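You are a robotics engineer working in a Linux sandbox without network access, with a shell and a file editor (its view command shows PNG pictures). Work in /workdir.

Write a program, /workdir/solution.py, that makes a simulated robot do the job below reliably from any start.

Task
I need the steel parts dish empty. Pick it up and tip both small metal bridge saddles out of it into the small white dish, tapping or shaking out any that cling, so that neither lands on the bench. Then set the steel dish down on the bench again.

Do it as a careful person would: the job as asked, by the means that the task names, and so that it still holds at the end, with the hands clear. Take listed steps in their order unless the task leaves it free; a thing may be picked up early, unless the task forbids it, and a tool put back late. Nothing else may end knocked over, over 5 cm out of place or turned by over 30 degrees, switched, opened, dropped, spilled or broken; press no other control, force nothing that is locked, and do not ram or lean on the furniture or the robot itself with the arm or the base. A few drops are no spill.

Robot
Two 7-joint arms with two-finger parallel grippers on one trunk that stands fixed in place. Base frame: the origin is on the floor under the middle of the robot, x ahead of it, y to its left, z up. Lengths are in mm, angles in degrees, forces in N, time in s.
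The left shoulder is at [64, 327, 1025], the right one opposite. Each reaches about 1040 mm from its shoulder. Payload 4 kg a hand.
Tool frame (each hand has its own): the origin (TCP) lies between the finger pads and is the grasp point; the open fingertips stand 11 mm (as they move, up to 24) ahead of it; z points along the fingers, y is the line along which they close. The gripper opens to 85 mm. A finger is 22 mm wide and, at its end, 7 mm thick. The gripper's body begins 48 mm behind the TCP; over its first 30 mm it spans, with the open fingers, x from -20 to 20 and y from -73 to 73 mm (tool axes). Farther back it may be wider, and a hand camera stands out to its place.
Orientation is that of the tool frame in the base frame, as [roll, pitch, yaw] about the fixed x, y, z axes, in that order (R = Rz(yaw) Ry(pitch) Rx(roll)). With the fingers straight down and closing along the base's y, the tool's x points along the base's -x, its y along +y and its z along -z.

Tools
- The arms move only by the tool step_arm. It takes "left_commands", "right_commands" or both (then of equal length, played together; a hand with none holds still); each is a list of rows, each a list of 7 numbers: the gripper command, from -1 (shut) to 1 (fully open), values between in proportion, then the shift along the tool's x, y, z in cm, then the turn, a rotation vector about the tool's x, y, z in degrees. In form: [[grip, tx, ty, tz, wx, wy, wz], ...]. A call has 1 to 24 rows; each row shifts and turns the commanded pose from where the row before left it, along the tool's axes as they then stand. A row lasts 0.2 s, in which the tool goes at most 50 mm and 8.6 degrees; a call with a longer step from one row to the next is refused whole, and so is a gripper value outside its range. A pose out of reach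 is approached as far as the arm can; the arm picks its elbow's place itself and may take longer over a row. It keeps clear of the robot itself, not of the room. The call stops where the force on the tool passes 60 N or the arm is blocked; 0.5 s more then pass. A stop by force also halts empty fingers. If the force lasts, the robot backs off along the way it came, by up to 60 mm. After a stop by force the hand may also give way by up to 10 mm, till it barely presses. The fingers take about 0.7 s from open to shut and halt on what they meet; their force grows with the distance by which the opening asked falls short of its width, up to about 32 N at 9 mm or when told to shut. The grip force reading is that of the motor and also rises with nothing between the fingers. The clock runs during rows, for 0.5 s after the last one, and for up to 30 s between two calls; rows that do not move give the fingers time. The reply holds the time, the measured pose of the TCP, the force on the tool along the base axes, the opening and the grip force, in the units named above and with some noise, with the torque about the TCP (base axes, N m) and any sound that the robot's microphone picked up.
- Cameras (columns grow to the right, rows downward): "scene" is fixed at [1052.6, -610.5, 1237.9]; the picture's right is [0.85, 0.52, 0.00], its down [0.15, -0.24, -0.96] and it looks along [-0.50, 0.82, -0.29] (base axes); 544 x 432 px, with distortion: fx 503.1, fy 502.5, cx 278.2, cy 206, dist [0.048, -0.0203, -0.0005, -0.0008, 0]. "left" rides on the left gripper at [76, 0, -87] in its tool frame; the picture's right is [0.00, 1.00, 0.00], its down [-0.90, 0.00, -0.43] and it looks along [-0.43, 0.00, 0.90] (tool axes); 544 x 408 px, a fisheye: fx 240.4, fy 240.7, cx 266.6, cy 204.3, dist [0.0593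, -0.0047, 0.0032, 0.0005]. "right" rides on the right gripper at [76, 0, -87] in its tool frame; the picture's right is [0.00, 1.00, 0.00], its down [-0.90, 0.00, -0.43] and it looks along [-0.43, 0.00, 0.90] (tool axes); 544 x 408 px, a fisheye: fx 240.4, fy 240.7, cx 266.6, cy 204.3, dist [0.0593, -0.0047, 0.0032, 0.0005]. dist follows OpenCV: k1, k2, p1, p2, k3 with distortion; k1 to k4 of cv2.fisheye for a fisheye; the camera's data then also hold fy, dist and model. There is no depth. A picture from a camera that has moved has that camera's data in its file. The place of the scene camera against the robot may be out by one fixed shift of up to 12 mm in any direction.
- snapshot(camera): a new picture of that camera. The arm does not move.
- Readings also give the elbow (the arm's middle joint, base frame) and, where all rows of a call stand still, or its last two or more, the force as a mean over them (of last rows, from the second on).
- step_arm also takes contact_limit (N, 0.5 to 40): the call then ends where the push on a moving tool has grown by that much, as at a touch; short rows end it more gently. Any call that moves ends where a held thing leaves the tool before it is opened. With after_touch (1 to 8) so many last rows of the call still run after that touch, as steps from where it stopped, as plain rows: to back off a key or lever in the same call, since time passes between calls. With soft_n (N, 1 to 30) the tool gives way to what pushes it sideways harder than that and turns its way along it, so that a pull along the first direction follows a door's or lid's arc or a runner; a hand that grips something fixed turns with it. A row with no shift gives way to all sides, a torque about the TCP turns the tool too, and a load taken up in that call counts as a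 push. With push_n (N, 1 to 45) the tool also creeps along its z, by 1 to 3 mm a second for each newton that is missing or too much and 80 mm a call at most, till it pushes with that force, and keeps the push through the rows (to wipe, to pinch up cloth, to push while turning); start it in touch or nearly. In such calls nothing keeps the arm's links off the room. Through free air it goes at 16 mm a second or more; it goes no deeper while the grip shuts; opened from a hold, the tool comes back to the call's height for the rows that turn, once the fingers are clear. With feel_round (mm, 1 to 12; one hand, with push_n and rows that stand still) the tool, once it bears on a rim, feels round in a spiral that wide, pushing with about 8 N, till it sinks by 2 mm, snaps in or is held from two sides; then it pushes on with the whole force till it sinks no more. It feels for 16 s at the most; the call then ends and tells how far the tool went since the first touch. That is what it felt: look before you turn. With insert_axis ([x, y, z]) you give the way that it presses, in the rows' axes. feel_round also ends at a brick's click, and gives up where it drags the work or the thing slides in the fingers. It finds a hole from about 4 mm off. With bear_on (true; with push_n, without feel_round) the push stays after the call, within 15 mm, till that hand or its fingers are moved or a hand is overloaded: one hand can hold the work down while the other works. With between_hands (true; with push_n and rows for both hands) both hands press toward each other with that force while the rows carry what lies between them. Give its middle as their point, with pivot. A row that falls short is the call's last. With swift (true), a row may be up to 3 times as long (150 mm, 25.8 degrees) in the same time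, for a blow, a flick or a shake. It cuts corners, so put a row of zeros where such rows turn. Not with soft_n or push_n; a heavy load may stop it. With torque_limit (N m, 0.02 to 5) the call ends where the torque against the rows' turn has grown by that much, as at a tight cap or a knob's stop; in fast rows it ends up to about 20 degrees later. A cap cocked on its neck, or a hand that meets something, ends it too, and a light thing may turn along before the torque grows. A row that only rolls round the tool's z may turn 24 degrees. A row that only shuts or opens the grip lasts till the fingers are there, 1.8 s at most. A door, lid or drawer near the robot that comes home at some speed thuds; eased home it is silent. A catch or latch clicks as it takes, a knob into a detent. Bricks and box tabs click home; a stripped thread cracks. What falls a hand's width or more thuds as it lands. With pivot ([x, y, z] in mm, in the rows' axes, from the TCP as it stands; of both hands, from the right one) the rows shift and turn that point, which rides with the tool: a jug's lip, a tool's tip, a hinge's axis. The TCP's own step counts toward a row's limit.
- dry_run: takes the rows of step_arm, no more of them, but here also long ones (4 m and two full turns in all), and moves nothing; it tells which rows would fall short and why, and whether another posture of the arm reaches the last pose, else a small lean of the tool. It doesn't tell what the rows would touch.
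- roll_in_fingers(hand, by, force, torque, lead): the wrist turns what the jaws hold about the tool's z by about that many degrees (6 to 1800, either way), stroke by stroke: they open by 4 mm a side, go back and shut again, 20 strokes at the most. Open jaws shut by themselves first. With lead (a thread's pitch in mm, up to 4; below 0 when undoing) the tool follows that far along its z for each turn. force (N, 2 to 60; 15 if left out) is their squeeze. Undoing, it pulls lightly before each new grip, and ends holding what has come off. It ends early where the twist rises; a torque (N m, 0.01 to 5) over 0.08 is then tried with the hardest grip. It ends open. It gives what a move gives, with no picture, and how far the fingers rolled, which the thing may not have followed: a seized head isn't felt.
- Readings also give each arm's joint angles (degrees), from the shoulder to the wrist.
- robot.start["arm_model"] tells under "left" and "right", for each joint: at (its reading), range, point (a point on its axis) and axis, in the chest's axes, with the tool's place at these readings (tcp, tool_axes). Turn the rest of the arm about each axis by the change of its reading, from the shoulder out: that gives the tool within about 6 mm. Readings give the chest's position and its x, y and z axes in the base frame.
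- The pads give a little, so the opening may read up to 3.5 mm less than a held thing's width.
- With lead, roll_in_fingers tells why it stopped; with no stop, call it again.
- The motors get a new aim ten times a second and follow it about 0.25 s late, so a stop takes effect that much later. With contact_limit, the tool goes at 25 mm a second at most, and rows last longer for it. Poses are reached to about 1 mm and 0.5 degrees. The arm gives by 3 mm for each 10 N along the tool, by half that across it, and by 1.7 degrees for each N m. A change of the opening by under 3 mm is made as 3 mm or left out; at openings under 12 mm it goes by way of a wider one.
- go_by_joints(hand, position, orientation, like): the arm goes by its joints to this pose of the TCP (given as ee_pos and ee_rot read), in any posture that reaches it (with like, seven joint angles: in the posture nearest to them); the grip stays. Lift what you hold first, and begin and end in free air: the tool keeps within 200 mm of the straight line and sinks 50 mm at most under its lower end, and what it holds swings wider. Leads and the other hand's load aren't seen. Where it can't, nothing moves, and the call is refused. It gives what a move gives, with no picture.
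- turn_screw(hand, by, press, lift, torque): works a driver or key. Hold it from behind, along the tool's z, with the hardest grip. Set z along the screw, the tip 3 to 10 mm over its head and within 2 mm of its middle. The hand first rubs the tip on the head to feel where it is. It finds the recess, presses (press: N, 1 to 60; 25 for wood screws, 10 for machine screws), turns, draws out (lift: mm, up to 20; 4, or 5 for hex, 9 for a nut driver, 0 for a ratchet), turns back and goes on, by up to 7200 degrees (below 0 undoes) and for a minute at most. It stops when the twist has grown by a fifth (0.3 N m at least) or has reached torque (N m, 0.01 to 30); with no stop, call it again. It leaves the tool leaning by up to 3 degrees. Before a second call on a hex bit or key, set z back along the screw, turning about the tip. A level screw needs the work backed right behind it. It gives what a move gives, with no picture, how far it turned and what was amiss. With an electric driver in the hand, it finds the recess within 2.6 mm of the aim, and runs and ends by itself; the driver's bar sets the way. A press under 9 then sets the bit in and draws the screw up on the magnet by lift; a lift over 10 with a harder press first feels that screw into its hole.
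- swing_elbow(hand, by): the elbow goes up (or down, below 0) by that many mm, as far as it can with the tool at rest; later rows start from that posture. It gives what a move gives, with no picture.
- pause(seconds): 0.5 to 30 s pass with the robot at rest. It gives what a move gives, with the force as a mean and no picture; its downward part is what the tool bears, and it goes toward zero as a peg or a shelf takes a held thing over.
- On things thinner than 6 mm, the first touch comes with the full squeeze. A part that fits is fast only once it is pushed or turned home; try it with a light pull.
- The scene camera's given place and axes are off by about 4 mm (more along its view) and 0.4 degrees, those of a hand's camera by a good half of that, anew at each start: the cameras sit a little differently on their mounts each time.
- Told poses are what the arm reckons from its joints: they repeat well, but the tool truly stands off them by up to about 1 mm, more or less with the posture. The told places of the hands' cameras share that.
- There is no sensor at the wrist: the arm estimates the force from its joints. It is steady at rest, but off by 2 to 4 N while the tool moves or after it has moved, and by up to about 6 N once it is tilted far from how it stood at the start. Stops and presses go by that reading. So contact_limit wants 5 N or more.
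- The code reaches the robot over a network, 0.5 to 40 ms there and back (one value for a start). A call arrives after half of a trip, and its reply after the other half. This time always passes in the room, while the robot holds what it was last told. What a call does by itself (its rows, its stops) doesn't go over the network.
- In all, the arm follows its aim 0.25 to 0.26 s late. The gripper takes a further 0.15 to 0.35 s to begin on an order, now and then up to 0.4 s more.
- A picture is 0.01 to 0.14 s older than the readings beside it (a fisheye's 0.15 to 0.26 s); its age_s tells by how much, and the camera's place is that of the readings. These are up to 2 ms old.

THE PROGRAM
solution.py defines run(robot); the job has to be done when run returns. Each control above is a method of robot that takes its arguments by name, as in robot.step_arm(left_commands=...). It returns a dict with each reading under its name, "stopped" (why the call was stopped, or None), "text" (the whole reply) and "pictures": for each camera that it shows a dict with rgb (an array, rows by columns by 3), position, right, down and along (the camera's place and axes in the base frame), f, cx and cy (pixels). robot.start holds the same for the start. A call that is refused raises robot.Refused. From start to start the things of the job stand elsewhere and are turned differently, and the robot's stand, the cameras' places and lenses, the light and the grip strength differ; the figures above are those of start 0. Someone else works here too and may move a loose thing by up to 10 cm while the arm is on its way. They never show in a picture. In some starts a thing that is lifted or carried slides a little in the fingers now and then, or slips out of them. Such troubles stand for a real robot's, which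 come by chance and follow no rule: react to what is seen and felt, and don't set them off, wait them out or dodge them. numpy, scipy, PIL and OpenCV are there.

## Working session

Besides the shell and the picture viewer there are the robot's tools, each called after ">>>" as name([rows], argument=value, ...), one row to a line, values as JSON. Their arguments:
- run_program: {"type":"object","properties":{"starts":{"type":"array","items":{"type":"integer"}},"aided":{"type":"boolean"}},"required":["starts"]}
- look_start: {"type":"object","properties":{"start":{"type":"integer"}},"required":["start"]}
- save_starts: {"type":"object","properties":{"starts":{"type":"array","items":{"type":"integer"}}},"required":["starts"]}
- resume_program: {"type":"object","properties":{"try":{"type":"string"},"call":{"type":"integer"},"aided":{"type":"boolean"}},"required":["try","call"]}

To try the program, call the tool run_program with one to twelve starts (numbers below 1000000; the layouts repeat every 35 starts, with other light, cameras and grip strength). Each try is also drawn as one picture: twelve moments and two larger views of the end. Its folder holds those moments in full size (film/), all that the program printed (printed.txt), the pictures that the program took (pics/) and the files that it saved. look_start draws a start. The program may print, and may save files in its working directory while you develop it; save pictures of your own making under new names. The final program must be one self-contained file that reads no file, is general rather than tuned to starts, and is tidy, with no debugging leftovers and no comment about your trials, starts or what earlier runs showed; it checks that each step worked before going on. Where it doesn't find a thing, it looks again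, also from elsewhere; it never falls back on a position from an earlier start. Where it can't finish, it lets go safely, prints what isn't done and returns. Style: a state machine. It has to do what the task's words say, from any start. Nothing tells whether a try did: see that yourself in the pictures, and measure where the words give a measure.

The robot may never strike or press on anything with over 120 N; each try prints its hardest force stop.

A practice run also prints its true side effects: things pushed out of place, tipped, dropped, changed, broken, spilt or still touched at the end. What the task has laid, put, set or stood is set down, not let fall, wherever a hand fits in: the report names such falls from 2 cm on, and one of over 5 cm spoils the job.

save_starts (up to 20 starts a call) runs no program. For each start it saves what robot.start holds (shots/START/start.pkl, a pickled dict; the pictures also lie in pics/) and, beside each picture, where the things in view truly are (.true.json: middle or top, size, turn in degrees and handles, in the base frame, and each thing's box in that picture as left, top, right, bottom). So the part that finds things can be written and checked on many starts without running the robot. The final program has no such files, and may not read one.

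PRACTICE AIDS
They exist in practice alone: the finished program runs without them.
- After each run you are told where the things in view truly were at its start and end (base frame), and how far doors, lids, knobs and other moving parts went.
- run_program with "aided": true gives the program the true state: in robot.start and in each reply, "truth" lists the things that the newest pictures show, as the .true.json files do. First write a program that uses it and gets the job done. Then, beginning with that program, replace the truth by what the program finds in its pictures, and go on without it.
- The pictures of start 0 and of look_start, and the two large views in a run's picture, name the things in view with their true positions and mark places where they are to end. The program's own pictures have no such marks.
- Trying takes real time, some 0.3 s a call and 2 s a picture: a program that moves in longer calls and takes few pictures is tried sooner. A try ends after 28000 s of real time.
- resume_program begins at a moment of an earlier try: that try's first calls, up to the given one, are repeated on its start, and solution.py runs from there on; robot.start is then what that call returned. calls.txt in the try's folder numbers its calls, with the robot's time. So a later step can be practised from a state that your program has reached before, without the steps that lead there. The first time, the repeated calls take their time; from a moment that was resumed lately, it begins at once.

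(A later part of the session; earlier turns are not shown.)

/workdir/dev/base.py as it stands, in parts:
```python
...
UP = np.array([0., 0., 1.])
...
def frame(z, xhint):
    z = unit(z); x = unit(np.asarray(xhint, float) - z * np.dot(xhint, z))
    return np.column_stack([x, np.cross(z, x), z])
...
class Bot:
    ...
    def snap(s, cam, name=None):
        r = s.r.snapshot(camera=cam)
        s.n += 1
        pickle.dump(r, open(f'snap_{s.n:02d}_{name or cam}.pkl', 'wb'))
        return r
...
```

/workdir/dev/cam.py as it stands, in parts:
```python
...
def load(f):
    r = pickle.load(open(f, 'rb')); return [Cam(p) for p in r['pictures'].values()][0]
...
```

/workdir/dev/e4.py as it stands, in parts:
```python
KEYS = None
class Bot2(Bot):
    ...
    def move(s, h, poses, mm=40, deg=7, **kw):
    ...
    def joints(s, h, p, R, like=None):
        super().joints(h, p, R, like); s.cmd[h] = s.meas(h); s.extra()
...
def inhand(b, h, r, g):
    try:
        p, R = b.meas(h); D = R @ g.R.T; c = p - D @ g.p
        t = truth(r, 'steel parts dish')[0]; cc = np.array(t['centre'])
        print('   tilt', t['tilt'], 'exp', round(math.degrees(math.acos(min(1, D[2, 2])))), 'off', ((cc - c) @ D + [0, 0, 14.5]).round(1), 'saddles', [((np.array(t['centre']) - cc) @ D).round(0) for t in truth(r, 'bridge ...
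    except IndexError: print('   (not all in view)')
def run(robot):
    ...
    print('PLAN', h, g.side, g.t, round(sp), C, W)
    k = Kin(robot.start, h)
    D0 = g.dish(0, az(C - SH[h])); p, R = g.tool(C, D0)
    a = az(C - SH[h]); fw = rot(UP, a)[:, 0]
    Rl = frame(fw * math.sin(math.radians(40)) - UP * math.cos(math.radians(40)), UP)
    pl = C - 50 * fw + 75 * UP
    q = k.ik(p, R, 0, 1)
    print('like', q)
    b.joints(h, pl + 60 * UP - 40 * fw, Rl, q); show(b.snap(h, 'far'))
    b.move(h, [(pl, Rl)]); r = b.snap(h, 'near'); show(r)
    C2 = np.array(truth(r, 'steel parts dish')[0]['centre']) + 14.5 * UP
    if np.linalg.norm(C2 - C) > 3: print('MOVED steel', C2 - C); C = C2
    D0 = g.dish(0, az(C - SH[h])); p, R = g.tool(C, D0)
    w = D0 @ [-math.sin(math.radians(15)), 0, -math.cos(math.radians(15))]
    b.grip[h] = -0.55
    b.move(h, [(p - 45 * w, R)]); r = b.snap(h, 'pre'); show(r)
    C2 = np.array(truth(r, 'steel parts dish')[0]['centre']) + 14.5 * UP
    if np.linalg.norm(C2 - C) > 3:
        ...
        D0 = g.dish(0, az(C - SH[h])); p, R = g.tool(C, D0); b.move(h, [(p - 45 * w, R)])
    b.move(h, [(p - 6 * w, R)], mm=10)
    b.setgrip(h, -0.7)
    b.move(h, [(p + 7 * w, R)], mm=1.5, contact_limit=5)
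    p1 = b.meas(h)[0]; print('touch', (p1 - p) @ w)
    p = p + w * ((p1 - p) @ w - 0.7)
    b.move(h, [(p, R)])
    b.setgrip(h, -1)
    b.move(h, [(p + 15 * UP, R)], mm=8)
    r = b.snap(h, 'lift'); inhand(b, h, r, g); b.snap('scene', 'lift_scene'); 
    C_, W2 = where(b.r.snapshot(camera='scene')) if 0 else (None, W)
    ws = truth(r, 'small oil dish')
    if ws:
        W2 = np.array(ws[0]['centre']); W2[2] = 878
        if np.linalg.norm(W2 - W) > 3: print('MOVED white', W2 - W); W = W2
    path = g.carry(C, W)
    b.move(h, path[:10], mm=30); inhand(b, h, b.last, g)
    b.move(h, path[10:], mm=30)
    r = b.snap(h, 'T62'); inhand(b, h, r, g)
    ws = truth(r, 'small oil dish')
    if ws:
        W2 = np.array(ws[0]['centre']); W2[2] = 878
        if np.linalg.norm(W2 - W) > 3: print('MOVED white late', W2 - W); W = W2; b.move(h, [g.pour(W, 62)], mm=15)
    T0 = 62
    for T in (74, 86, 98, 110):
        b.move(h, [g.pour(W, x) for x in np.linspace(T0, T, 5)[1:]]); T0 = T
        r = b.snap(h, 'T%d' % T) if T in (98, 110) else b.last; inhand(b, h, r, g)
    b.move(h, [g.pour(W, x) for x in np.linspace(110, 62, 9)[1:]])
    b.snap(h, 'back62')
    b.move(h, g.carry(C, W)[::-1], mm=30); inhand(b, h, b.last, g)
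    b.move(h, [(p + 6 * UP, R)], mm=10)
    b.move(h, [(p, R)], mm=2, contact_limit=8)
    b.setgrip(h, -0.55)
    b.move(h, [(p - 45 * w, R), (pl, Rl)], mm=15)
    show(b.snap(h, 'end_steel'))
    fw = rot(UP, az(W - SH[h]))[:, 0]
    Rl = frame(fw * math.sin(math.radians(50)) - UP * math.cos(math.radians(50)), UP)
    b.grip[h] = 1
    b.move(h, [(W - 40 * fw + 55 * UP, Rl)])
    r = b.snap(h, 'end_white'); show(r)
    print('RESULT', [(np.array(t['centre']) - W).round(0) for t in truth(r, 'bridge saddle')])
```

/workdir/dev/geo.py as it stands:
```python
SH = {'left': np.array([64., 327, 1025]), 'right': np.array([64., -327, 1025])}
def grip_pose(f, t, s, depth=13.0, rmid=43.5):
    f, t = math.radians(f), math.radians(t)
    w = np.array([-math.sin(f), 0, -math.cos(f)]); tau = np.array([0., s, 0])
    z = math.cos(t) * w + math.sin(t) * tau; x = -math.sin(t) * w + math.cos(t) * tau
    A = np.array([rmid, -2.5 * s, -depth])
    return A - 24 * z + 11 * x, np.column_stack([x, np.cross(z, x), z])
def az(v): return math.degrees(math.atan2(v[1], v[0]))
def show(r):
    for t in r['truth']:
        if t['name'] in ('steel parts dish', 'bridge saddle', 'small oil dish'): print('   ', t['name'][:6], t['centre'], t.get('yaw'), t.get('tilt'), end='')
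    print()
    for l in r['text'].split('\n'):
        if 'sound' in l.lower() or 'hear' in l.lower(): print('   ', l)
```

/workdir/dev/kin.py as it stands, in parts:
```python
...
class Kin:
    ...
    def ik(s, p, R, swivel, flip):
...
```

>>> run_program(starts=[0,2,3,8], aided=true)

```text
start 0: the program ran to its end; ended at 46 s after 33 calls; force stops 0; side effects: none; picture: runs/006_start0/film.png
truly, at the start (base frame, mm): steel parts dish middle [900.0, -50.0, 865.0], turned -90.0 degrees; small oil dish middle [882.0, 318.0, 864.0], turned -107.0 degrees; bridge saddle middle [900.0, -65.0, 867.0], turned -90.0 degrees; bridge saddle middle [900.0, -35.0, 867.0], turned -90.0 degrees
truly, at the end (base frame, mm): steel parts dish middle [900.0, -47.0, 865.0], turned -91.0 degrees; small oil dish middle [882.0, 318.0, 864.0], turned -107.0 degrees; bridge saddle middle [886.0, 304.0, 859.0], turned 52.0 degrees; bridge saddle middle [870.0, 317.0, 857.0], turned 55.0 degrees; yellow duster middle [892.0, 568.0, 851.0], its own corners [[758.0, 705.0, 851.0], [754.0, 445.0, 851.0], [1017.0, 437.0, 851.0], [1021.0, 698.0, 851.0]], 100% lying open; stained rag middle [1128.0, 296.0, 880.0], its own corners [[1111.0, 387.0, 854.0], [1077.0, 216.0, 855.0], [1150.0, 207.0, 857.0], [1178.0, 356.0, 853.0]], 71% lying open; maple offcut middle [1138.0, 304.0, 880.0], turned -100.0 degrees; low e tuning key middle [1142.0, 462.0, 884.0], turned to 0.0 degrees (shut 0.0, open 360.0); truss rod wrench middle [1136.0, 144.0, 858.0], turned -90.0 degrees; a string tuning key middle [1146.0, 498.0, 884.0], turned to 0.0 degrees (shut 0.0, open 360.0); neck rest middle [1200.0, 252.0, 877.0], turned -90.0 degrees; d string tuning key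 middle [1149.0, 534.0, 884.0], turned to 0.0 degrees (shut 0.0, open 360.0); black bench mat middle [1233.0, 334.0, 851.0], turned -90.0 degrees; felt polishing wheel middle [1217.0, 185.0, 867.0], turned to -0.0 degrees (shut 0.0, open 360.0); small oil bottle middle [1269.0, 242.0, 878.0], turned -90.0 degrees; guitar lead plug, guitar end middle [1122.0, 645.0, 859.0], turned -90.0 degrees
truly, parts that move: felt polishing wheel turns from 0 (shut) to 360 (open) degrees: -0 at the start, -0 to -0 on the way, -0 at the end; fan rotor turns from 0 (shut) to 360 (open) degrees: -0 at the start, -0 to -0 on the way, -0 at the end; fan head turns from -20 (shut) to 20 (open) degrees: 0 at the start, 0 to 0 on the way, 0 at the end; low e tuning key turns from 0 (shut) to 360 (open) degrees: 0 at the start, 0 to 0 on the way, 0 at the end; a string tuning key turns from 0 (shut) to 360 (open) degrees: 0 at the start, 0 to 0 on the way, 0 at the end; d string tuning key turns from 0 (shut) to 360 (open) degrees: 0 at the start, 0 to 0 on the way, 0 at the end
0] w 5.5 31.3
   tilt 21 exp 21 off [ 1.9  0.6 -1.5] saddles [array([-34.,  -1.,   2.]), array([-24.,   2.,   3.])] white [882.0, 318.0, 864.0]
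l t 23.4 err [-1.1  1.   2.3] 0.6 q [ -9.  49. -11.  69.  21.   8.  42.] F [-2.6, -1.0, -6.9] w 5.5 30.7
   tilt 62 exp 62 off [ 1.8 -0.3 -0.4] saddles [array([-34.,  -1.,   2.]), array([-24.,   2.,   2.])] white [882.0, 318.0, 864.0]
l t 24.7 err [-0.9  0.1  1.8] 0.4 q [  1.  47.   4.  80.  22. -10.  42.] F [-1.3, 0.1, -6.0] w 5.5 30.5
   tilt 74 exp 74 off [ 2.1 -0.  -0.6] saddles [array([-34.,  -0.,   2.]), array([-24.,   3.,   2.])] white [882.0, 318.0, 864.0]
l t 26.2 err [-0.9 -0.1  1.1] 0.6 q [ 11.  48.  18.  89.  13. -29.  50.] F [-2.0, -0.1, -6.1] w 5.5 30.5
   tilt 85 exp 86 off [ 1.2  0.5 -0.4] saddles [array([-75., -15.,  26.]), array([-77.,   6.,  29.])] white [882.0, 318.0, 864.0]
l t 27.6 err [-1.1  1.   1.8] 0.5 q [ 18.  53.  27.  96.   4. -47.  58.] F [-2.2, -1.4, -8.6] w 5.5 30.4
   tilt 98 exp 98 off [ 1.7  0.7 -0.2] saddles [array([-73., -16.,  32.]), array([-75.,   4.,  36.])] white [882.0, 318.0, 864.0]
l t 28.9 err [-0.4  0.1  1.4] 0.5 q [ 22.  59.  31. 100.  -4. -63.  66.] F [-1.0, -1.3, -9.0] w 5.5 30.6
   tilt 109 exp 110 off [ 1.7  0.9 -0.2] saddles [array([-69., -16.,  35.]), array([-70.,   4.,  40.])] white [882.0, 318.0, 864.0]
l t 31.2 err [-0.5  0.6  2.7] 0.6 q [ -9.  49. -12.  69.  26.   8.  37.] F [-2.6, -0.2, -5.9] w 5.5 30.9
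l t 36.3 err [-0.9  0.9  1.3] 0.4 q [ 20.  63.  -4.  41.   1.  33. -26.] F [-0.3, 0.4, -6.0] w 5.5 30.8
   tilt 1 exp 0 off [ 2.   0.4 -1.6] saddles [array([350.,  24., -39.]), array([363.,  40., -41.])] white [882.0, 318.0, 864.0]
l t 37.5 err [-0.6  0.7  1.1] 0.4 q [ 20.  64.  -4.  43.   1.  29. -26.] F [-0.5, 1.4, -5.5] w 5.5 31.0
l t 38.8 err [-0.5  0.7  2.2] 0.4 q [ 19.  65.  -4.  42.   1.  29. -26.] F [-2.1, 0.6, -2.7] w 5.5 30.4
grip 18.7 0.0 [-2.1, 0.2, -0.3] [-0.09, -0.2, -0.06]
l t 43.0 err [-0.   0.3  0.8] 0.5 q [22. 60. -7. 38.  9. 43. -4.] F [0.2, 0.5, -1.0] w 18.7 0.2
    steel  [900.0, -47.0, 865.0] -91.0 0    small  [882.0, 318.0, 864.0] -107.0 0    bridge [886.0, 304.0, 859.0] 52.0 90    bridge [870.0, 317.0, 857.0] 55.0 180
l t 45.5 err [-1.5  1.5  2.1] 0.4 q [ 1. 44.  0. 83.  8.  3. -8.] F [-1.1, -0.5, -2.9] w 84.7 0.1
    steel  [900.0, -47.0, 865.0] -91.0 0    small  [882.0, 318.0, 864.0] -107.0 0    bridge [886.0, 304.0, 859.0] 52.0 90    bridge [870.0, 317.0, 857.0] 55.0 180
RESULT [array([  4., -14., -19.]), array([-12.,  -1., -21.])]

start 2: the program ran to its end; ended at 51 s after 34 calls; force stops 0; side effects: none; picture: runs/006_start2/film.png
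truly, at the start (base frame, mm): steel parts dish middle [900.0, -150.0, 865.0], turned -90.0 degrees; small oil dish middle [820.0, 14.0, 864.0], turned -90.0 degrees; bridge saddle middle [900.0, -165.0, 867.0], turned -90.0 degrees; bridge saddle middle [900.0, -135.0, 867.0], turned -90.0 degrees
truly, at the end (base frame, mm): steel parts dish middle [903.0, -151.0, 865.0], turned -88.0 degrees; small oil dish middle [820.0, 14.0, 864.0], turned -90.0 degrees; bridge saddle middle [815.0, 30.0, 857.0], turned -73.0 degrees; bridge saddle middle [830.0, 7.0, 859.0], turned 30.0 degrees; truss rod wrench middle [1136.0, 44.0, 858.0], turned -90.0 degrees; stained rag middle [1128.0, 196.0, 880.0], its own corners [[1111.0, 287.0, 854.0], [1077.0, 116.0, 855.0], [1150.0, 107.0, 857.0], [1178.0, 256.0, 853.0]], 71% lying open; maple offcut middle [1138.0, 204.0, 880.0], turned -100.0 degrees; grey ruled work mat middle [1185.0, -100.0, 854.0], turned -90.0 degrees; felt polishing wheel middle [1217.0, 85.0, 867.0], turned to -0.0 degrees (shut 0.0, open 360.0); neck rest middle [1200.0, 152.0, 877.0], turned -90.0 degrees
truly, parts that move: felt polishing wheel turns from 0 (shut) to 360 (open) degrees: -0 at the start, -0 to -0 on the way, -0 at the end
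4. 49. -2. 36.  9.] F [1.9, 2.0, -2.5] w 4.4 18.6
   tilt 20 exp 21 off [ 2.2 -0.7 -1.2] saddles [array([-24.,   0.,   3.]), array([-34.,  -5.,   2.])] white [820.0, 14.0, 864.0]
r t 26.1 err [ 0.6 -0.4 -0.5] 0.3 q [ 15.  51. -10.  65.  16.   9.  47.] F [1.1, 2.6, -1.6] w 4.4 18.6
   tilt 61 exp 62 off [ 1.7 -0.4 -0.8] saddles [array([-24.,  -0.,   2.]), array([-33.,  -5.,   2.])] white [820.0, 14.0, 864.0]
r t 28.2 err [-0.6  0.1 -1.1] 0.4 q [22. 49.  0. 76. 18. -8. 48.] F [1.5, 1.9, -3.0] w 4.4 18.7
   tilt 73 exp 74 off [ 2.  -1.  -0.7] saddles [array([-25.,   1.,   3.]), array([-34.,  -5.,   3.])] white [820.0, 14.0, 864.0]
r t 29.7 err [-0.9  0.3 -0.5] 0.4 q [ 31.  49.  13.  86.  11. -28.  55.] F [1.5, 2.4, -1.3] w 4.4 18.6
   tilt 85 exp 86 off [ 1.7 -1.2 -0.6] saddles [array([-76.,  14.,  30.]), array([-64.,  -1.,   5.])] white [820.0, 14.0, 864.0]
r t 31.0 err [0.  0.3 0.1] 0.2 q [ 36.  53.  20.  93.   4. -46.  64.] F [2.8, 2.0, -2.4] w 4.4 18.8
   tilt 97 exp 98 off [ 1.5 -1.1  0.3] saddles [array([-73.,  15.,  34.]), array([-74.,  -3.,  14.])] white [820.0, 14.0, 864.0]
r t 32.4 err [-0.4 -0.8 -0.3] 0.1 q [ 41.  59.  24.  97.  -4. -62.  71.] F [2.2, 3.0, -2.0] w 4.4 18.5
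   tilt 109 exp 110 off [ 1.6 -1.   0.4] saddles [array([-68.,  16.,  38.]), array([-73.,  -2.,  18.])] white [820.0, 14.0, 864.0]
r t 35.3 err [-0.  -0.3 -1. ] 0.2 q [ 15.  51. -10.  66.  19.   9.  43.] F [0.9, 2.6, -2.4] w 2.9 16.6
r t 42.5 err [ 0.  -0.7 -0.7] 0.2 q [  8.  53.   1.  64. -10.  20. -18.] F [1.1, 3.3, -2.3] w 2.9 17.0
   tilt 5 exp 0 off [  0.    1.9 -12.9] saddles [array([-163., -118.,  -27.]), array([-143.,  -99.,  -25.])] white [820.0, 14.0, 864.0]
r t 43.6 err [ 1.  -1.9  4.2] 0.8 q [  8.  54.  -0.  65. -10.  16. -17.] F [3.1, 0.0, 3.8] w 2.9 16.3
r t 44.8 err [ 1.8 -2.   9.2] 1.1 q [  8.  54.  -0.  65. -10.  16. -17.] F [2.5, -0.5, 7.4] w 2.9 16.0
grip 18.7 0.1 [1.1, 1.3, 1.4] [-0.19, 0.33, 0.04]
r t 49.0 err [-0.8  1.3 -7.8] 1.1 q [12. 50. -1. 61.  2. 30. -1.] F [2.5, 1.1, 0.1] w 18.7 0.0
    steel  [903.0, -151.0, 865.0] -88.0 0    small  [820.0, 14.0, 864.0] -90.0 0    bridge [815.0, 30.0, 857.0] -73.0 180    bridge [830.0, 7.0, 859.0] 30.0 90
r t 51.3 err [ 0.8  0.  -2. ] 0.4 q [24. 46. -0. 80.  3.  5. -3.] F [2.5, 1.7, 0.3] w 85.3 0.0
    steel  [903.0, -151.0, 865.0] -88.0 0    small  [820.0, 14.0, 864.0] -90.0 0    bridge [815.0, 30.0, 857.0] -73.0 180    bridge [830.0, 7.0, 859.0] 30.0 90
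RESULT [array([ -5.,  16., -21.]), array([ 10.,  -7., -19.])]

start 3: the program ran to its end; ended at 49 s after 34 calls; force stops 0; side effects: none; picture: runs/006_start3/film.png
truly, at the start (base frame, mm): steel parts dish middle [850.0, -150.0, 865.0], turned -90.0 degrees; small oil dish middle [768.0, 150.0, 864.0], turned 8.0 degrees; bridge saddle middle [850.0, -165.0, 867.0], turned -90.0 degrees; bridge saddle middle [850.0, -135.0, 867.0], turned -90.0 degrees
truly, at the end (base frame, mm): steel parts dish middle [850.0, -153.0, 865.0], turned -89.0 degrees; small oil dish middle [768.0, 150.0, 864.0], turned 8.0 degrees; bridge saddle middle [754.0, 154.0, 864.0], turned 155.0 degrees; bridge saddle middle [777.0, 146.0, 857.0], turned 132.0 degrees; stained rag middle [1078.0, 196.0, 880.0], its own corners [[1061.0, 288.0, 854.0], [1027.0, 116.0, 855.0], [1100.0, 107.0, 857.0], [1128.0, 256.0, 853.0]], 71% lying open; maple offcut middle [1088.0, 204.0, 880.0], turned -100.0 degrees; truss rod wrench middle [1086.0, 44.0, 858.0], turned -90.0 degrees; yellow duster middle [842.0, 468.0, 851.0], its own corners [[708.0, 605.0, 851.0], [704.0, 345.0, 851.0], [967.0, 338.0, 851.0], [971.0, 598.0, 851.0]], 100% lying open; neck rest middle [1150.0, 152.0, 877.0], turned -90.0 degrees; low e tuning key middle [1092.0, 362.0, 884.0], turned to 0.0 degrees (shut 0.0, open 360.0); felt polishing wheel middle [1167.0, 85.0, 867.0], turned to -0.0 degrees (shut 0.0, open 360.0)
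truly, parts that move: felt polishing wheel turns from 0 (shut) to 360 (open) degrees: -0 at the start, -0 to -0 on the way, -0 at the end; low e tuning key turns from 0 (shut) to 360 (open) degrees: 0 at the start, 0 to 0 on the way, 0 at the end; a string tuning key turns from 0 (shut) to 360 (open) degrees: 0 at the start, 0 to 0 on the way, 0 at the end; d string tuning key turns from 0 (shut) to 360 (open) degrees: 0 at the start, 0 to 0 on the way, 0 at the end
 4.3 28.2
   tilt 20 exp 20 off [ 1.6 -0.1 -1.4] saddles [array([-24.,   4.,   3.]), array([-34.,  -4.,   2.])] white [768.0, 150.0, 864.0]
r t 25.2 err [ 0.5 -0.9 -1.3] 0.6 q [ 25.  54. -10.  59.  12.  13.  51.] F [-3.4, -1.5, -4.5] w 4.3 28.4
   tilt 61 exp 61 off [ 1.3 -0.2 -0.5] saddles [array([-24.,   3.,   2.]), array([-33.,  -3.,   2.])] white [768.0, 150.0, 864.0]
r t 26.6 err [ 0.2 -0.7 -1.6] 0.9 q [30. 51. -3. 70. 15. -4. 53.] F [-2.9, -1.2, -4.4] w 4.3 29.0
   tilt 73 exp 73 off [ 1.5 -0.  -0.3] saddles [array([-25.,   3.,   2.]), array([-33.,  -4.,   2.])] white [768.0, 150.0, 864.0]
r t 27.9 err [ 0.2 -0.9 -1.4] 0.8 q [ 37.  51.   8.  81.  11. -23.  58.] F [-4.0, -0.7, -4.4] w 4.3 28.5
   tilt 84 exp 85 off [ 0.8 -0.1  0.2] saddles [array([-68.,   4.,  33.]), array([-56.,  -1.,  23.])] white [768.0, 150.0, 864.0]
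r t 29.2 err [-0.2  0.  -1.5] 0.9 q [ 44.  54.  16.  88.   4. -41.  66.] F [-3.1, -1.6, -4.3] w 4.3 28.3
   tilt 96 exp 97 off [ 1.3 -0.7 -0.7] saddles [array([-64.,   4.,  38.]), array([-74.,  -1.,  15.])] white [768.0, 150.0, 864.0]
r t 31.3 err [-0.5 -0.6  0. ] 0.7 q [ 48.  59.  20.  92.  -3. -59.  74.] F [-4.0, 0.1, -4.0] w 4.3 29.1
   tilt 108 exp 109 off [ 1.6 -0.7  0.3] saddles [array([-60.,   4.,  40.]), array([-75.,  -1.,  20.])] white [768.0, 150.0, 864.0]
r t 33.5 err [-0.1 -0.8 -1. ] 0.5 q [ 25.  54. -12.  59.  14.  13.  49.] F [-3.7, -1.9, -4.2] w 4.3 29.1
r t 40.9 err [-0.2 -0.2 -0.6] 0.5 q [  9.  47.   2.  76. -17.  14. -11.] F [-1.9, -1.0, -5.0] w 4.3 28.8
   tilt 2 exp 1 off [ 1.9 -0.2 -1.7] saddles [array([-286., -143.,  -32.]), array([-282., -119.,  -38.])] white [768.0, 150.0, 864.0]
r t 42.0 err [-0.3 -0.6 -0.5] 0.5 q [  8.  49.   0.  77. -17.  11. -10.] F [-1.4, -1.0, -4.5] w 4.3 28.2
r t 43.1 err [-0.1 -0.8  1.5] 0.5 q [  8.  49.  -0.  78. -17.  10. -10.] F [-0.1, -2.0, -1.7] w 4.3 28.6
grip 18.9 0.0 [-1.2, -2.5, -0.4] [0.42, -0.35, 0.38]
r t 46.4 err [ 0.4 -1.2  0.4] 0.4 q [14. 42.  2. 75. -4. 23.  3.] F [-2.1, -1.7, -1.5] w 18.9 0.1
    steel  [850.0, -153.0, 865.0] -89.0 0    small  [768.0, 150.0, 864.0] 8.0 0    bridge [754.0, 154.0, 864.0] 155.0 90    bridge [777.0, 146.0, 857.0] 132.0 180
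r t 49.3 err [-0.6 -2.1  0.2] 0.7 q [34. 48.  0. 74. -1.  8.  1.] F [-2.6, -0.5, -0.5] w 85.2 0.1
    steel  [850.0, -153.0, 865.0] -89.0 0    small  [768.0, 150.0, 864.0] 8.0 0    bridge [754.0, 154.0, 864.0] 155.0 90    bridge [777.0, 146.0, 857.0] 132.0 180
RESULT [array([-14.,   4., -14.]), array([  9.,  -4., -21.])]

start 8: the program ran to its end; ended at 47 s after 33 calls; force stops 0; side effects: none; picture: runs/006_start8/film.png
truly, at the start (base frame, mm): steel parts dish middle [900.0, -100.0, 865.0], turned -90.0 degrees; small oil dish middle [973.0, 308.0, 864.0], turned 37.0 degrees; bridge saddle middle [900.0, -115.0, 867.0], turned -90.0 degrees; bridge saddle middle [900.0, -85.0, 867.0], turned -90.0 degrees
truly, at the end (base frame, mm): steel parts dish middle [897.0, -98.0, 865.0], turned -94.0 degrees; small oil dish middle [973.0, 308.0, 864.0], turned 37.0 degrees; bridge saddle middle [972.0, 322.0, 859.0], turned -9.0 degrees; bridge saddle middle [962.0, 305.0, 857.0], turned 11.0 degrees; stained rag middle [1128.0, 246.0, 880.0], its own corners [[1111.0, 337.0, 854.0], [1077.0, 166.0, 855.0], [1150.0, 157.0, 857.0], [1178.0, 306.0, 853.0]], 71% lying open; maple offcut middle [1138.0, 254.0, 880.0], turned -100.0 degrees; yellow duster middle [892.0, 518.0, 851.0], its own corners [[758.0, 655.0, 851.0], [754.0, 395.0, 851.0], [1017.0, 387.0, 851.0], [1021.0, 648.0, 851.0]], 100% lying open; low e tuning key middle [1142.0, 412.0, 884.0], turned to 0.0 degrees (shut 0.0, open 360.0); a string tuning key middle [1146.0, 448.0, 884.0], turned to 0.0 degrees (shut 0.0, open 360.0); d string tuning key middle [1149.0, 484.0, 884.0], turned to 0.0 degrees (shut 0.0, open 360.0); neck rest middle [1200.0, 202.0,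 877.0], turned -90.0 degrees; truss rod wrench middle [1136.0, 94.0, 858.0], turned -90.0 degrees; black bench mat middle [1233.0, 284.0, 851.0], turned -90.0 degrees; felt polishing wheel middle [1217.0, 135.0, 867.0], turned to -0.0 degrees (shut 0.0, open 360.0); guitar lead plug, guitar end middle [1122.0, 595.0, 859.0], turned -90.0 degrees; small oil bottle middle [1269.0, 192.0, 878.0], turned -90.0 degrees
truly, parts that move: felt polishing wheel turns from 0 (shut) to 360 (open) degrees: -0 at the start, -0 to -0 on the way, -0 at the end; fan rotor turns from 0 (shut) to 360 (open) degrees: -0 at the start, -0 to -0 on the way, -0 at the end; fan head turns from -20 (shut) to 20 (open) degrees: 0 at the start, 0 to 0 on the way, 0 at the end; low e tuning key turns from 0 (shut) to 360 (open) degrees: 0 at the start, 0 to 0 on the way, 0 at the end; a string tuning key turns from 0 (shut) to 360 (open) degrees: 0 at the start, 0 to 0 on the way, 0 at the end; d string tuning key turns from 0 (shut) to 360 (open) degrees: 0 at the start, 0 to 0 on the way, 0 at the end
 F [-1.2, 0.1, -6.3] w 5.5 42.3
   tilt 20 exp 20 off [ 3.   4.  -0.4] saddles [array([-34.,  -0.,   2.]), array([-24.,   2.,   1.])] white [973.0, 308.0, 864.0]
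l t 24.4 err [ 2.2 -1.6 -0.6] 0.5 q [ -6.  62. -10.  44.   8.  16.  53.] F [-2.1, -0.3, -4.3] w 5.5 42.6
   tilt 62 exp 62 off [ 2.9  4.1 -0.8] saddles [array([-34.,  -0.,   2.]), array([-24.,   2.,   1.])] white [973.0, 308.0, 864.0]
l t 25.9 err [ 2.  -1.4 -0.4] 0.6 q [-3. 59. -5. 56. 12.  0. 55.] F [-0.5, -0.9, -3.7] w 5.5 41.6
   tilt 74 exp 73 off [ 2.5  4.  -1.2] saddles [array([-34.,  -1.,   2.]), array([-23.,   2.,   2.])] white [973.0, 308.0, 864.0]
l t 28.0 err [ 1.4 -0.9 -1.6] 0.6 q [  2.  58.   5.  66.  11. -18.  58.] F [-3.0, 1.1, -4.3] w 5.5 42.4
   tilt 86 exp 86 off [ 3.  4. -1.] saddles [array([-73.,   8.,  12.]), array([-77.,   3.,  31.])] white [973.0, 308.0, 864.0]
l t 29.3 err [ 1.7 -0.4 -1.5] 0.2 q [ 10.  60.  17.  74.   4. -35.  64.] F [-3.7, -0.8, -2.3] w 5.5 42.1
   tilt 98 exp 98 off [ 3.   3.6 -0.3] saddles [array([-73.,   8.,  17.]), array([-73.,   3.,  36.])] white [973.0, 308.0, 864.0]
l t 30.8 err [ 0.9 -0.5 -2.1] 0.3 q [ 15.  64.  23.  78.  -4. -50.  72.] F [-3.1, 2.0, -4.7] w 5.5 42.1
   tilt 110 exp 110 off [ 1.9  3.6 -1.4] saddles [array([-71.,   8.,  22.]), array([-66.,   2.,  40.])] white [973.0, 308.0, 864.0]
l t 33.3 err [ 1.5 -1.1 -1.9] 0.2 q [ -7.  62. -12.  44.  14.  16.  48.] F [-1.2, -0.5, -4.4] w 5.5 42.4
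l t 37.8 err [-0.1 -0.3 -1.2] 0.3 q [ 23.  65.  -1.  40.  -5.  27. -20.] F [-2.1, 1.1, -4.6] w 5.5 41.7
   tilt 2 exp 0 off [ 3.   3.4 -0.6] saddles [array([426., -14., -35.]), array([407.,  -7., -37.])] white [973.0, 308.0, 864.0]
l t 39.1 err [-0.6 -0.5 -0.3] 0.5 q [ 23.  67.  -2.  40.  -5.  25. -20.] F [-1.0, 0.8, -5.0] w 5.5 41.9
l t 40.2 err [-0.1 -0.3  1.6] 0.5 q [ 23.  67.  -2.  41.  -5.  24. -19.] F [-0.9, 0.4, -1.9] w 5.5 42.0
grip 18.7 0.0 [-1.6, 0.3, 0.7] [-0.15, 0.1, 0.29]
l t 43.6 err [-0.4  0.3 -0.2] 0.2 q [26. 65. -3. 27.  3. 48. -1.] F [-1.3, 0.5, -0.3] w 18.7 0.2
    steel  [897.0, -98.0, 865.0] -94.0 0    small  [973.0, 308.0, 864.0] 37.0 0    bridge [972.0, 322.0, 859.0] -9.0 90    bridge [962.0, 305.0, 857.0] 11.0 180
l t 46.9 err [ 1.1 -1.7 -0.4] 0.5 q [ 1. 56. -0. 57.  1. 17. -0.] F [-1.4, 1.0, -1.5] w 84.6 0.0
    steel  [897.0, -98.0, 865.0] -94.0 0    small  [973.0, 308.0, 864.0] 37.0 0    bridge [972.0, 322.0, 859.0] -9.0 90    bridge [962.0, 305.0, 857.0] 11.0 180
RESULT [array([ -1.,  14., -19.]), array([-11.,  -3., -21.])]
```

```bash
cd /workdir; for s in 0 2 3 8; do grep "PLAN\|MOVED\|TEXT\|touch\|STOP\|like" runs/006_start$s/printed.txt | cut -c1-200; done; cat > dev/msnap.py <<'E'
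import sys, cv2, numpy as np, pickle
out=sys.argv[1]; cols=int(sys.argv[2]); sc=float(sys.argv[3]); fs=sys.argv[4:]
ims=[]
for f in fs:
    r=pickle.load(open(f,'rb')); a=list(r['pictures'].values())[0]['rgb'][:,:,::-1]; a=cv2.resize(a,(int(544*sc),int(408*sc)),interpolation=cv2.INTER_CUBIC if sc>1 else cv2.INTER_AREA)
    cv2.putText(a,f[5:-4].replace('snap_',''),(5,15),0,0.45,(0,255,255),1); ims.append(a)
while len(ims)%cols: ims.append(np.zeros_like(ims[0]))
cv2.imwrite(out,np.vstack([np.hstack(ims[i:i+cols]) for i in range(0,len(ims),cols)]))
E
python3 dev/msnap.py pics/m.png 4 0.9 $(for s in 0 2; do ls runs/006_start$s/snap_*{near,lift,T62,T110,back62,end_steel,end_white,far}.pkl; done)
```

```text
PLAN left -1 40 686 [900.  -50.  879.5] [882. 318. 878.]
like [ 21.11240136  64.74801394   1.76461803  42.92703079  -8.10511911
STOP stopped in row 9 (left hand): the force on the tool changed by as much as was asked; the commanded pose now lies on the row's line, as far along as the tool got
touch 1.0086982293978408
PLAN right 1 40 625 [ 900.  -150.   879.5] [820.  14. 878.]
like [  8.56058539  55.07128604   1.30410852  64.8904765  -12.92976287
STOP stopped in row 9 (right hand): the force on the tool changed by as much as was asked; the commanded pose now lies on the row's line, as far along as the tool got
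touch 0.653597451605832
PLAN right 1 40 635 [ 850.  -150.   879.5] [768. 150. 878.]
like [  8.99898866  49.22523225   1.21123112  78.13696337 -23.5301762
STOP stopped in row 9 (right hand): the force on the tool changed by as much as was asked; the commanded pose now lies on the row's line, as far along as the tool got
touch 0.1127976120319103
PLAN left -1 45 689 [ 900.  -100.   879.5] [973. 308. 878.]
like [ 23.84192267  67.02808166   1.8126326   41.122714   -10.03688968
touch 1.8887096332812168
```

View /workdir/pics/m.png

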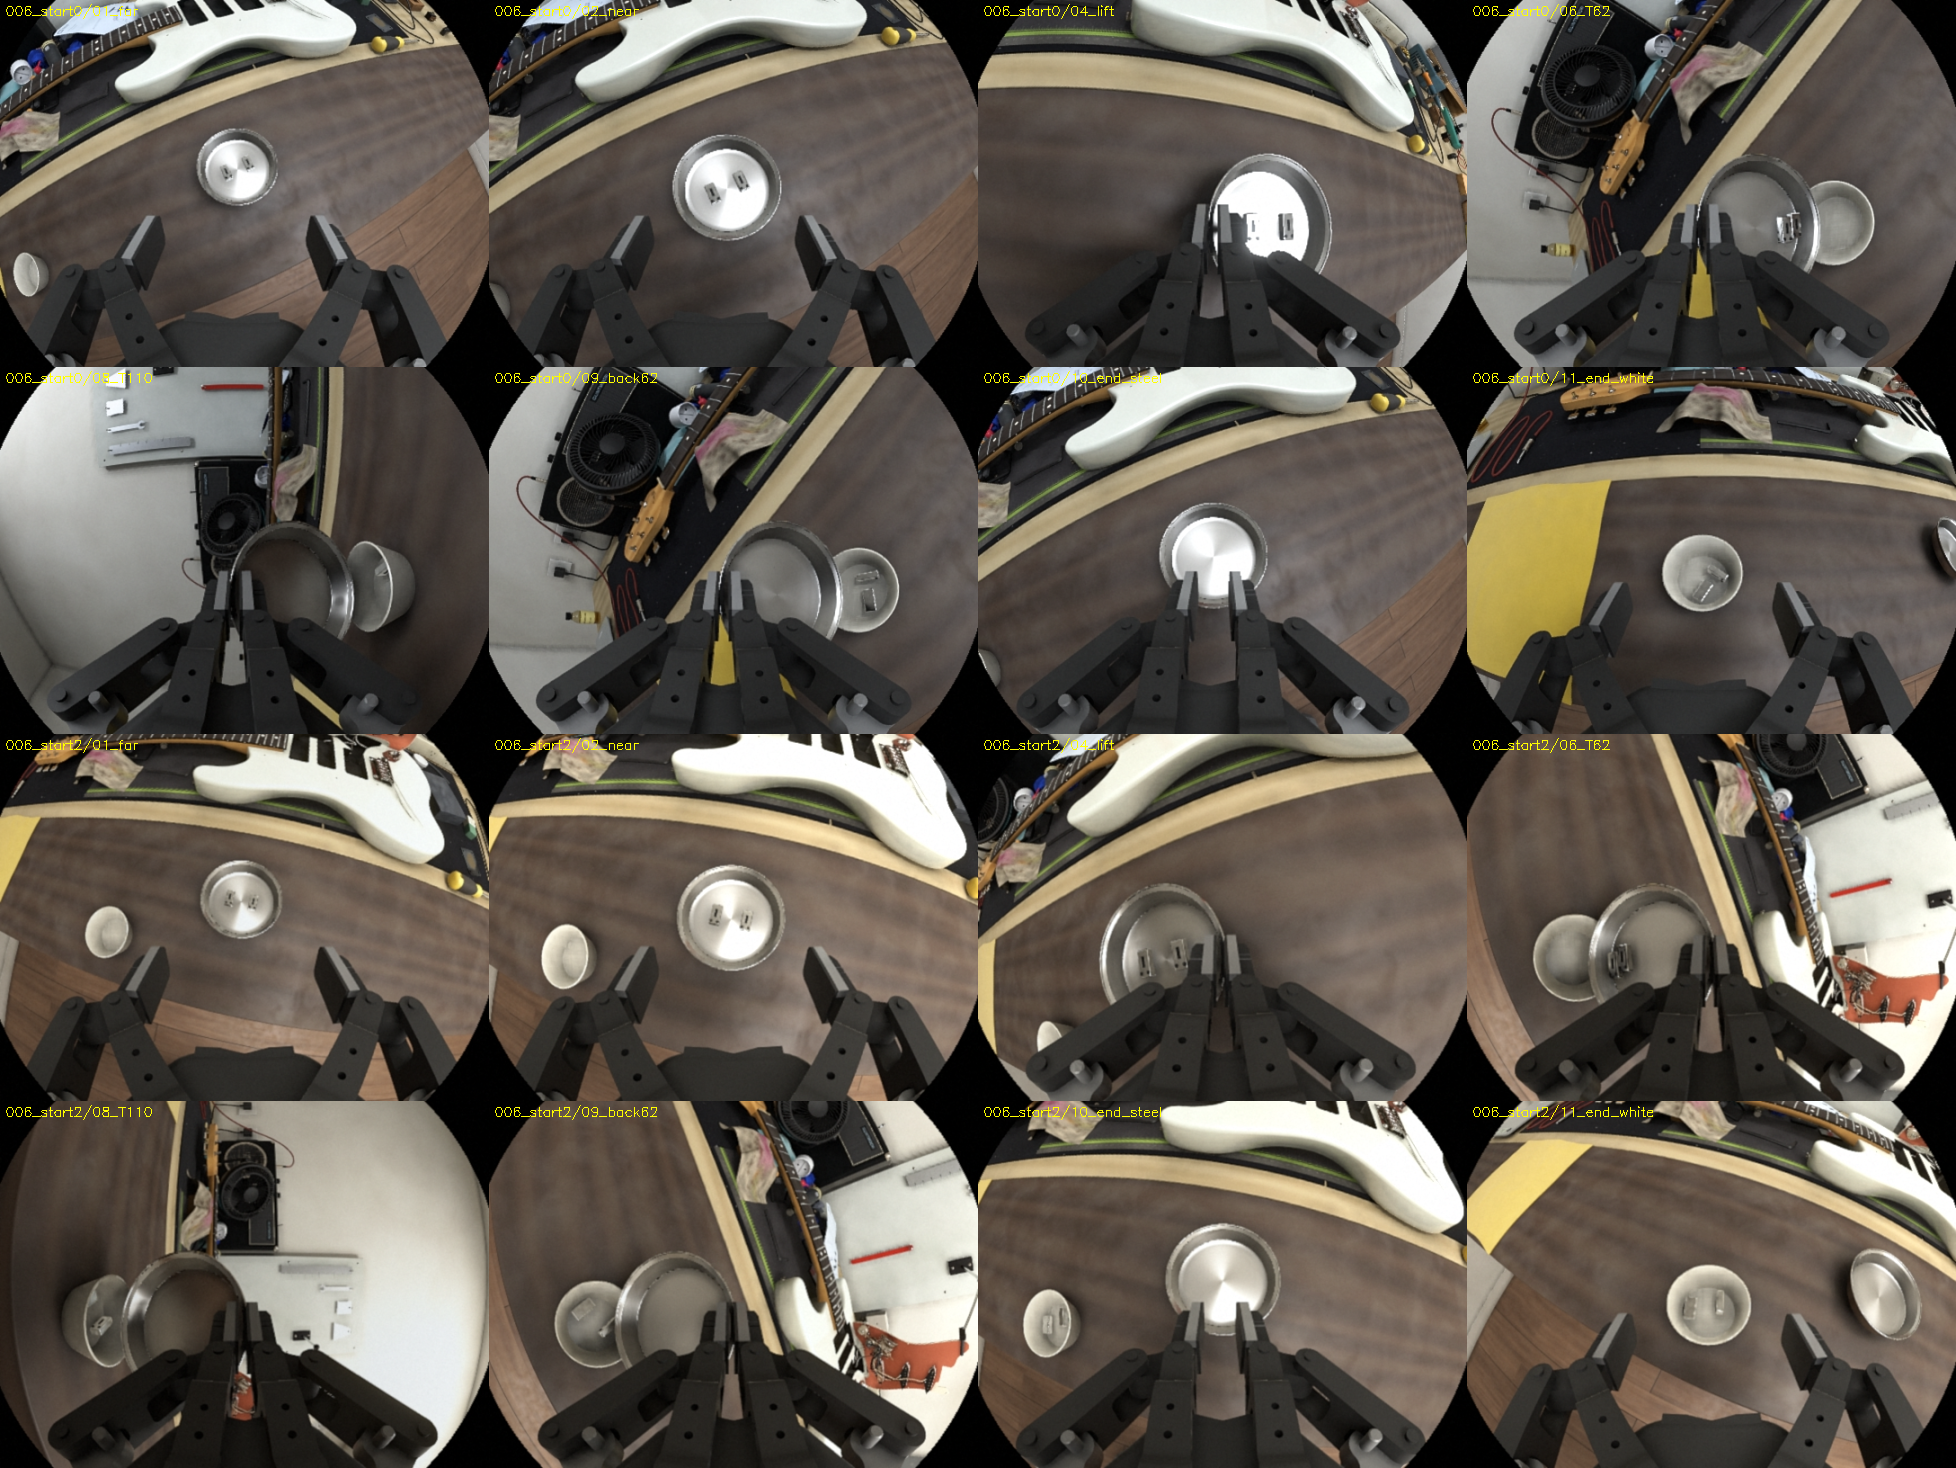

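```bash
cd /workdir; python3 - <<'E'
s=open('dev/e4.py').read()
s=s.replace("KEYS = None","""import builtins
LOG = open('log.txt', 'w')
def print(*a, **k): builtins.print(*a, **k, file=LOG, flush=True)
""")
s=s.replace("""    b.joints(h, pl + 60 * UP - 40 * fw, Rl, q); show(b.snap(h, 'far'))
""","""    sg = 1 if h == 'left' else -1
    Rs = frame([math.sin(math.radians(55)), -0.25 * sg, -math.cos(math.radians(55))], UP)
    b.joints(h, np.array([680., 120 * sg, 1100]), Rs, k.ik(np.array([680., 120 * sg, 1100]), Rs, 0, -1)); r = b.snap(h, 'survey'); show(r)
    b.move(h, [(pl + 60 * UP - 40 * fw, Rl)]); show(b.snap(h, 'far'))
""")
s=s.replace("""    b.move(h, [(p + 15 * UP, R)], mm=8)
""","""    b.move(h, [(p + 15 * UP, R)], mm=8); inhand(b, h, b.last, g)
""")
s=s.replace("b.snap('scene', 'lift_scene'); ","")
s=s.replace("for T in (74, 86, 98, 110):","for T in (86, 110):").replace("np.linspace(T0, T, 5)","np.linspace(T0, T, 9)")
s=s.replace("b.snap(h, 'back62')","inhand(b, h, b.snap(h, 'back62'), g)")
s=s.replace("b.move(h, [(p + 6 * UP, R)], mm=10)","b.move(h, [(p + 20 * UP, R)], mm=10); inhand(b, h, b.snap(h, 'hover'), g)")
s=s.replace("""    b.move(h, [(p - 45 * w, R), (pl, Rl)], mm=15)
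""","""    b.move(h, [(p - 45 * w, R)], mm=15); b.grip[h] = 1; b.move(h, [(pl, Rl)])
""")
open('dev/e5.py','w').write(s)
b=open('dev/base.py').read()
b=b.replace("pickle.dump(r, open","pickle.dump({**s.last, **r}, open")
open('dev/base.py','w').write(b)
E
cat dev/base.py dev/geo.py dev/kin.py dev/e5.py > solution.py
```

```text
(no output)
```

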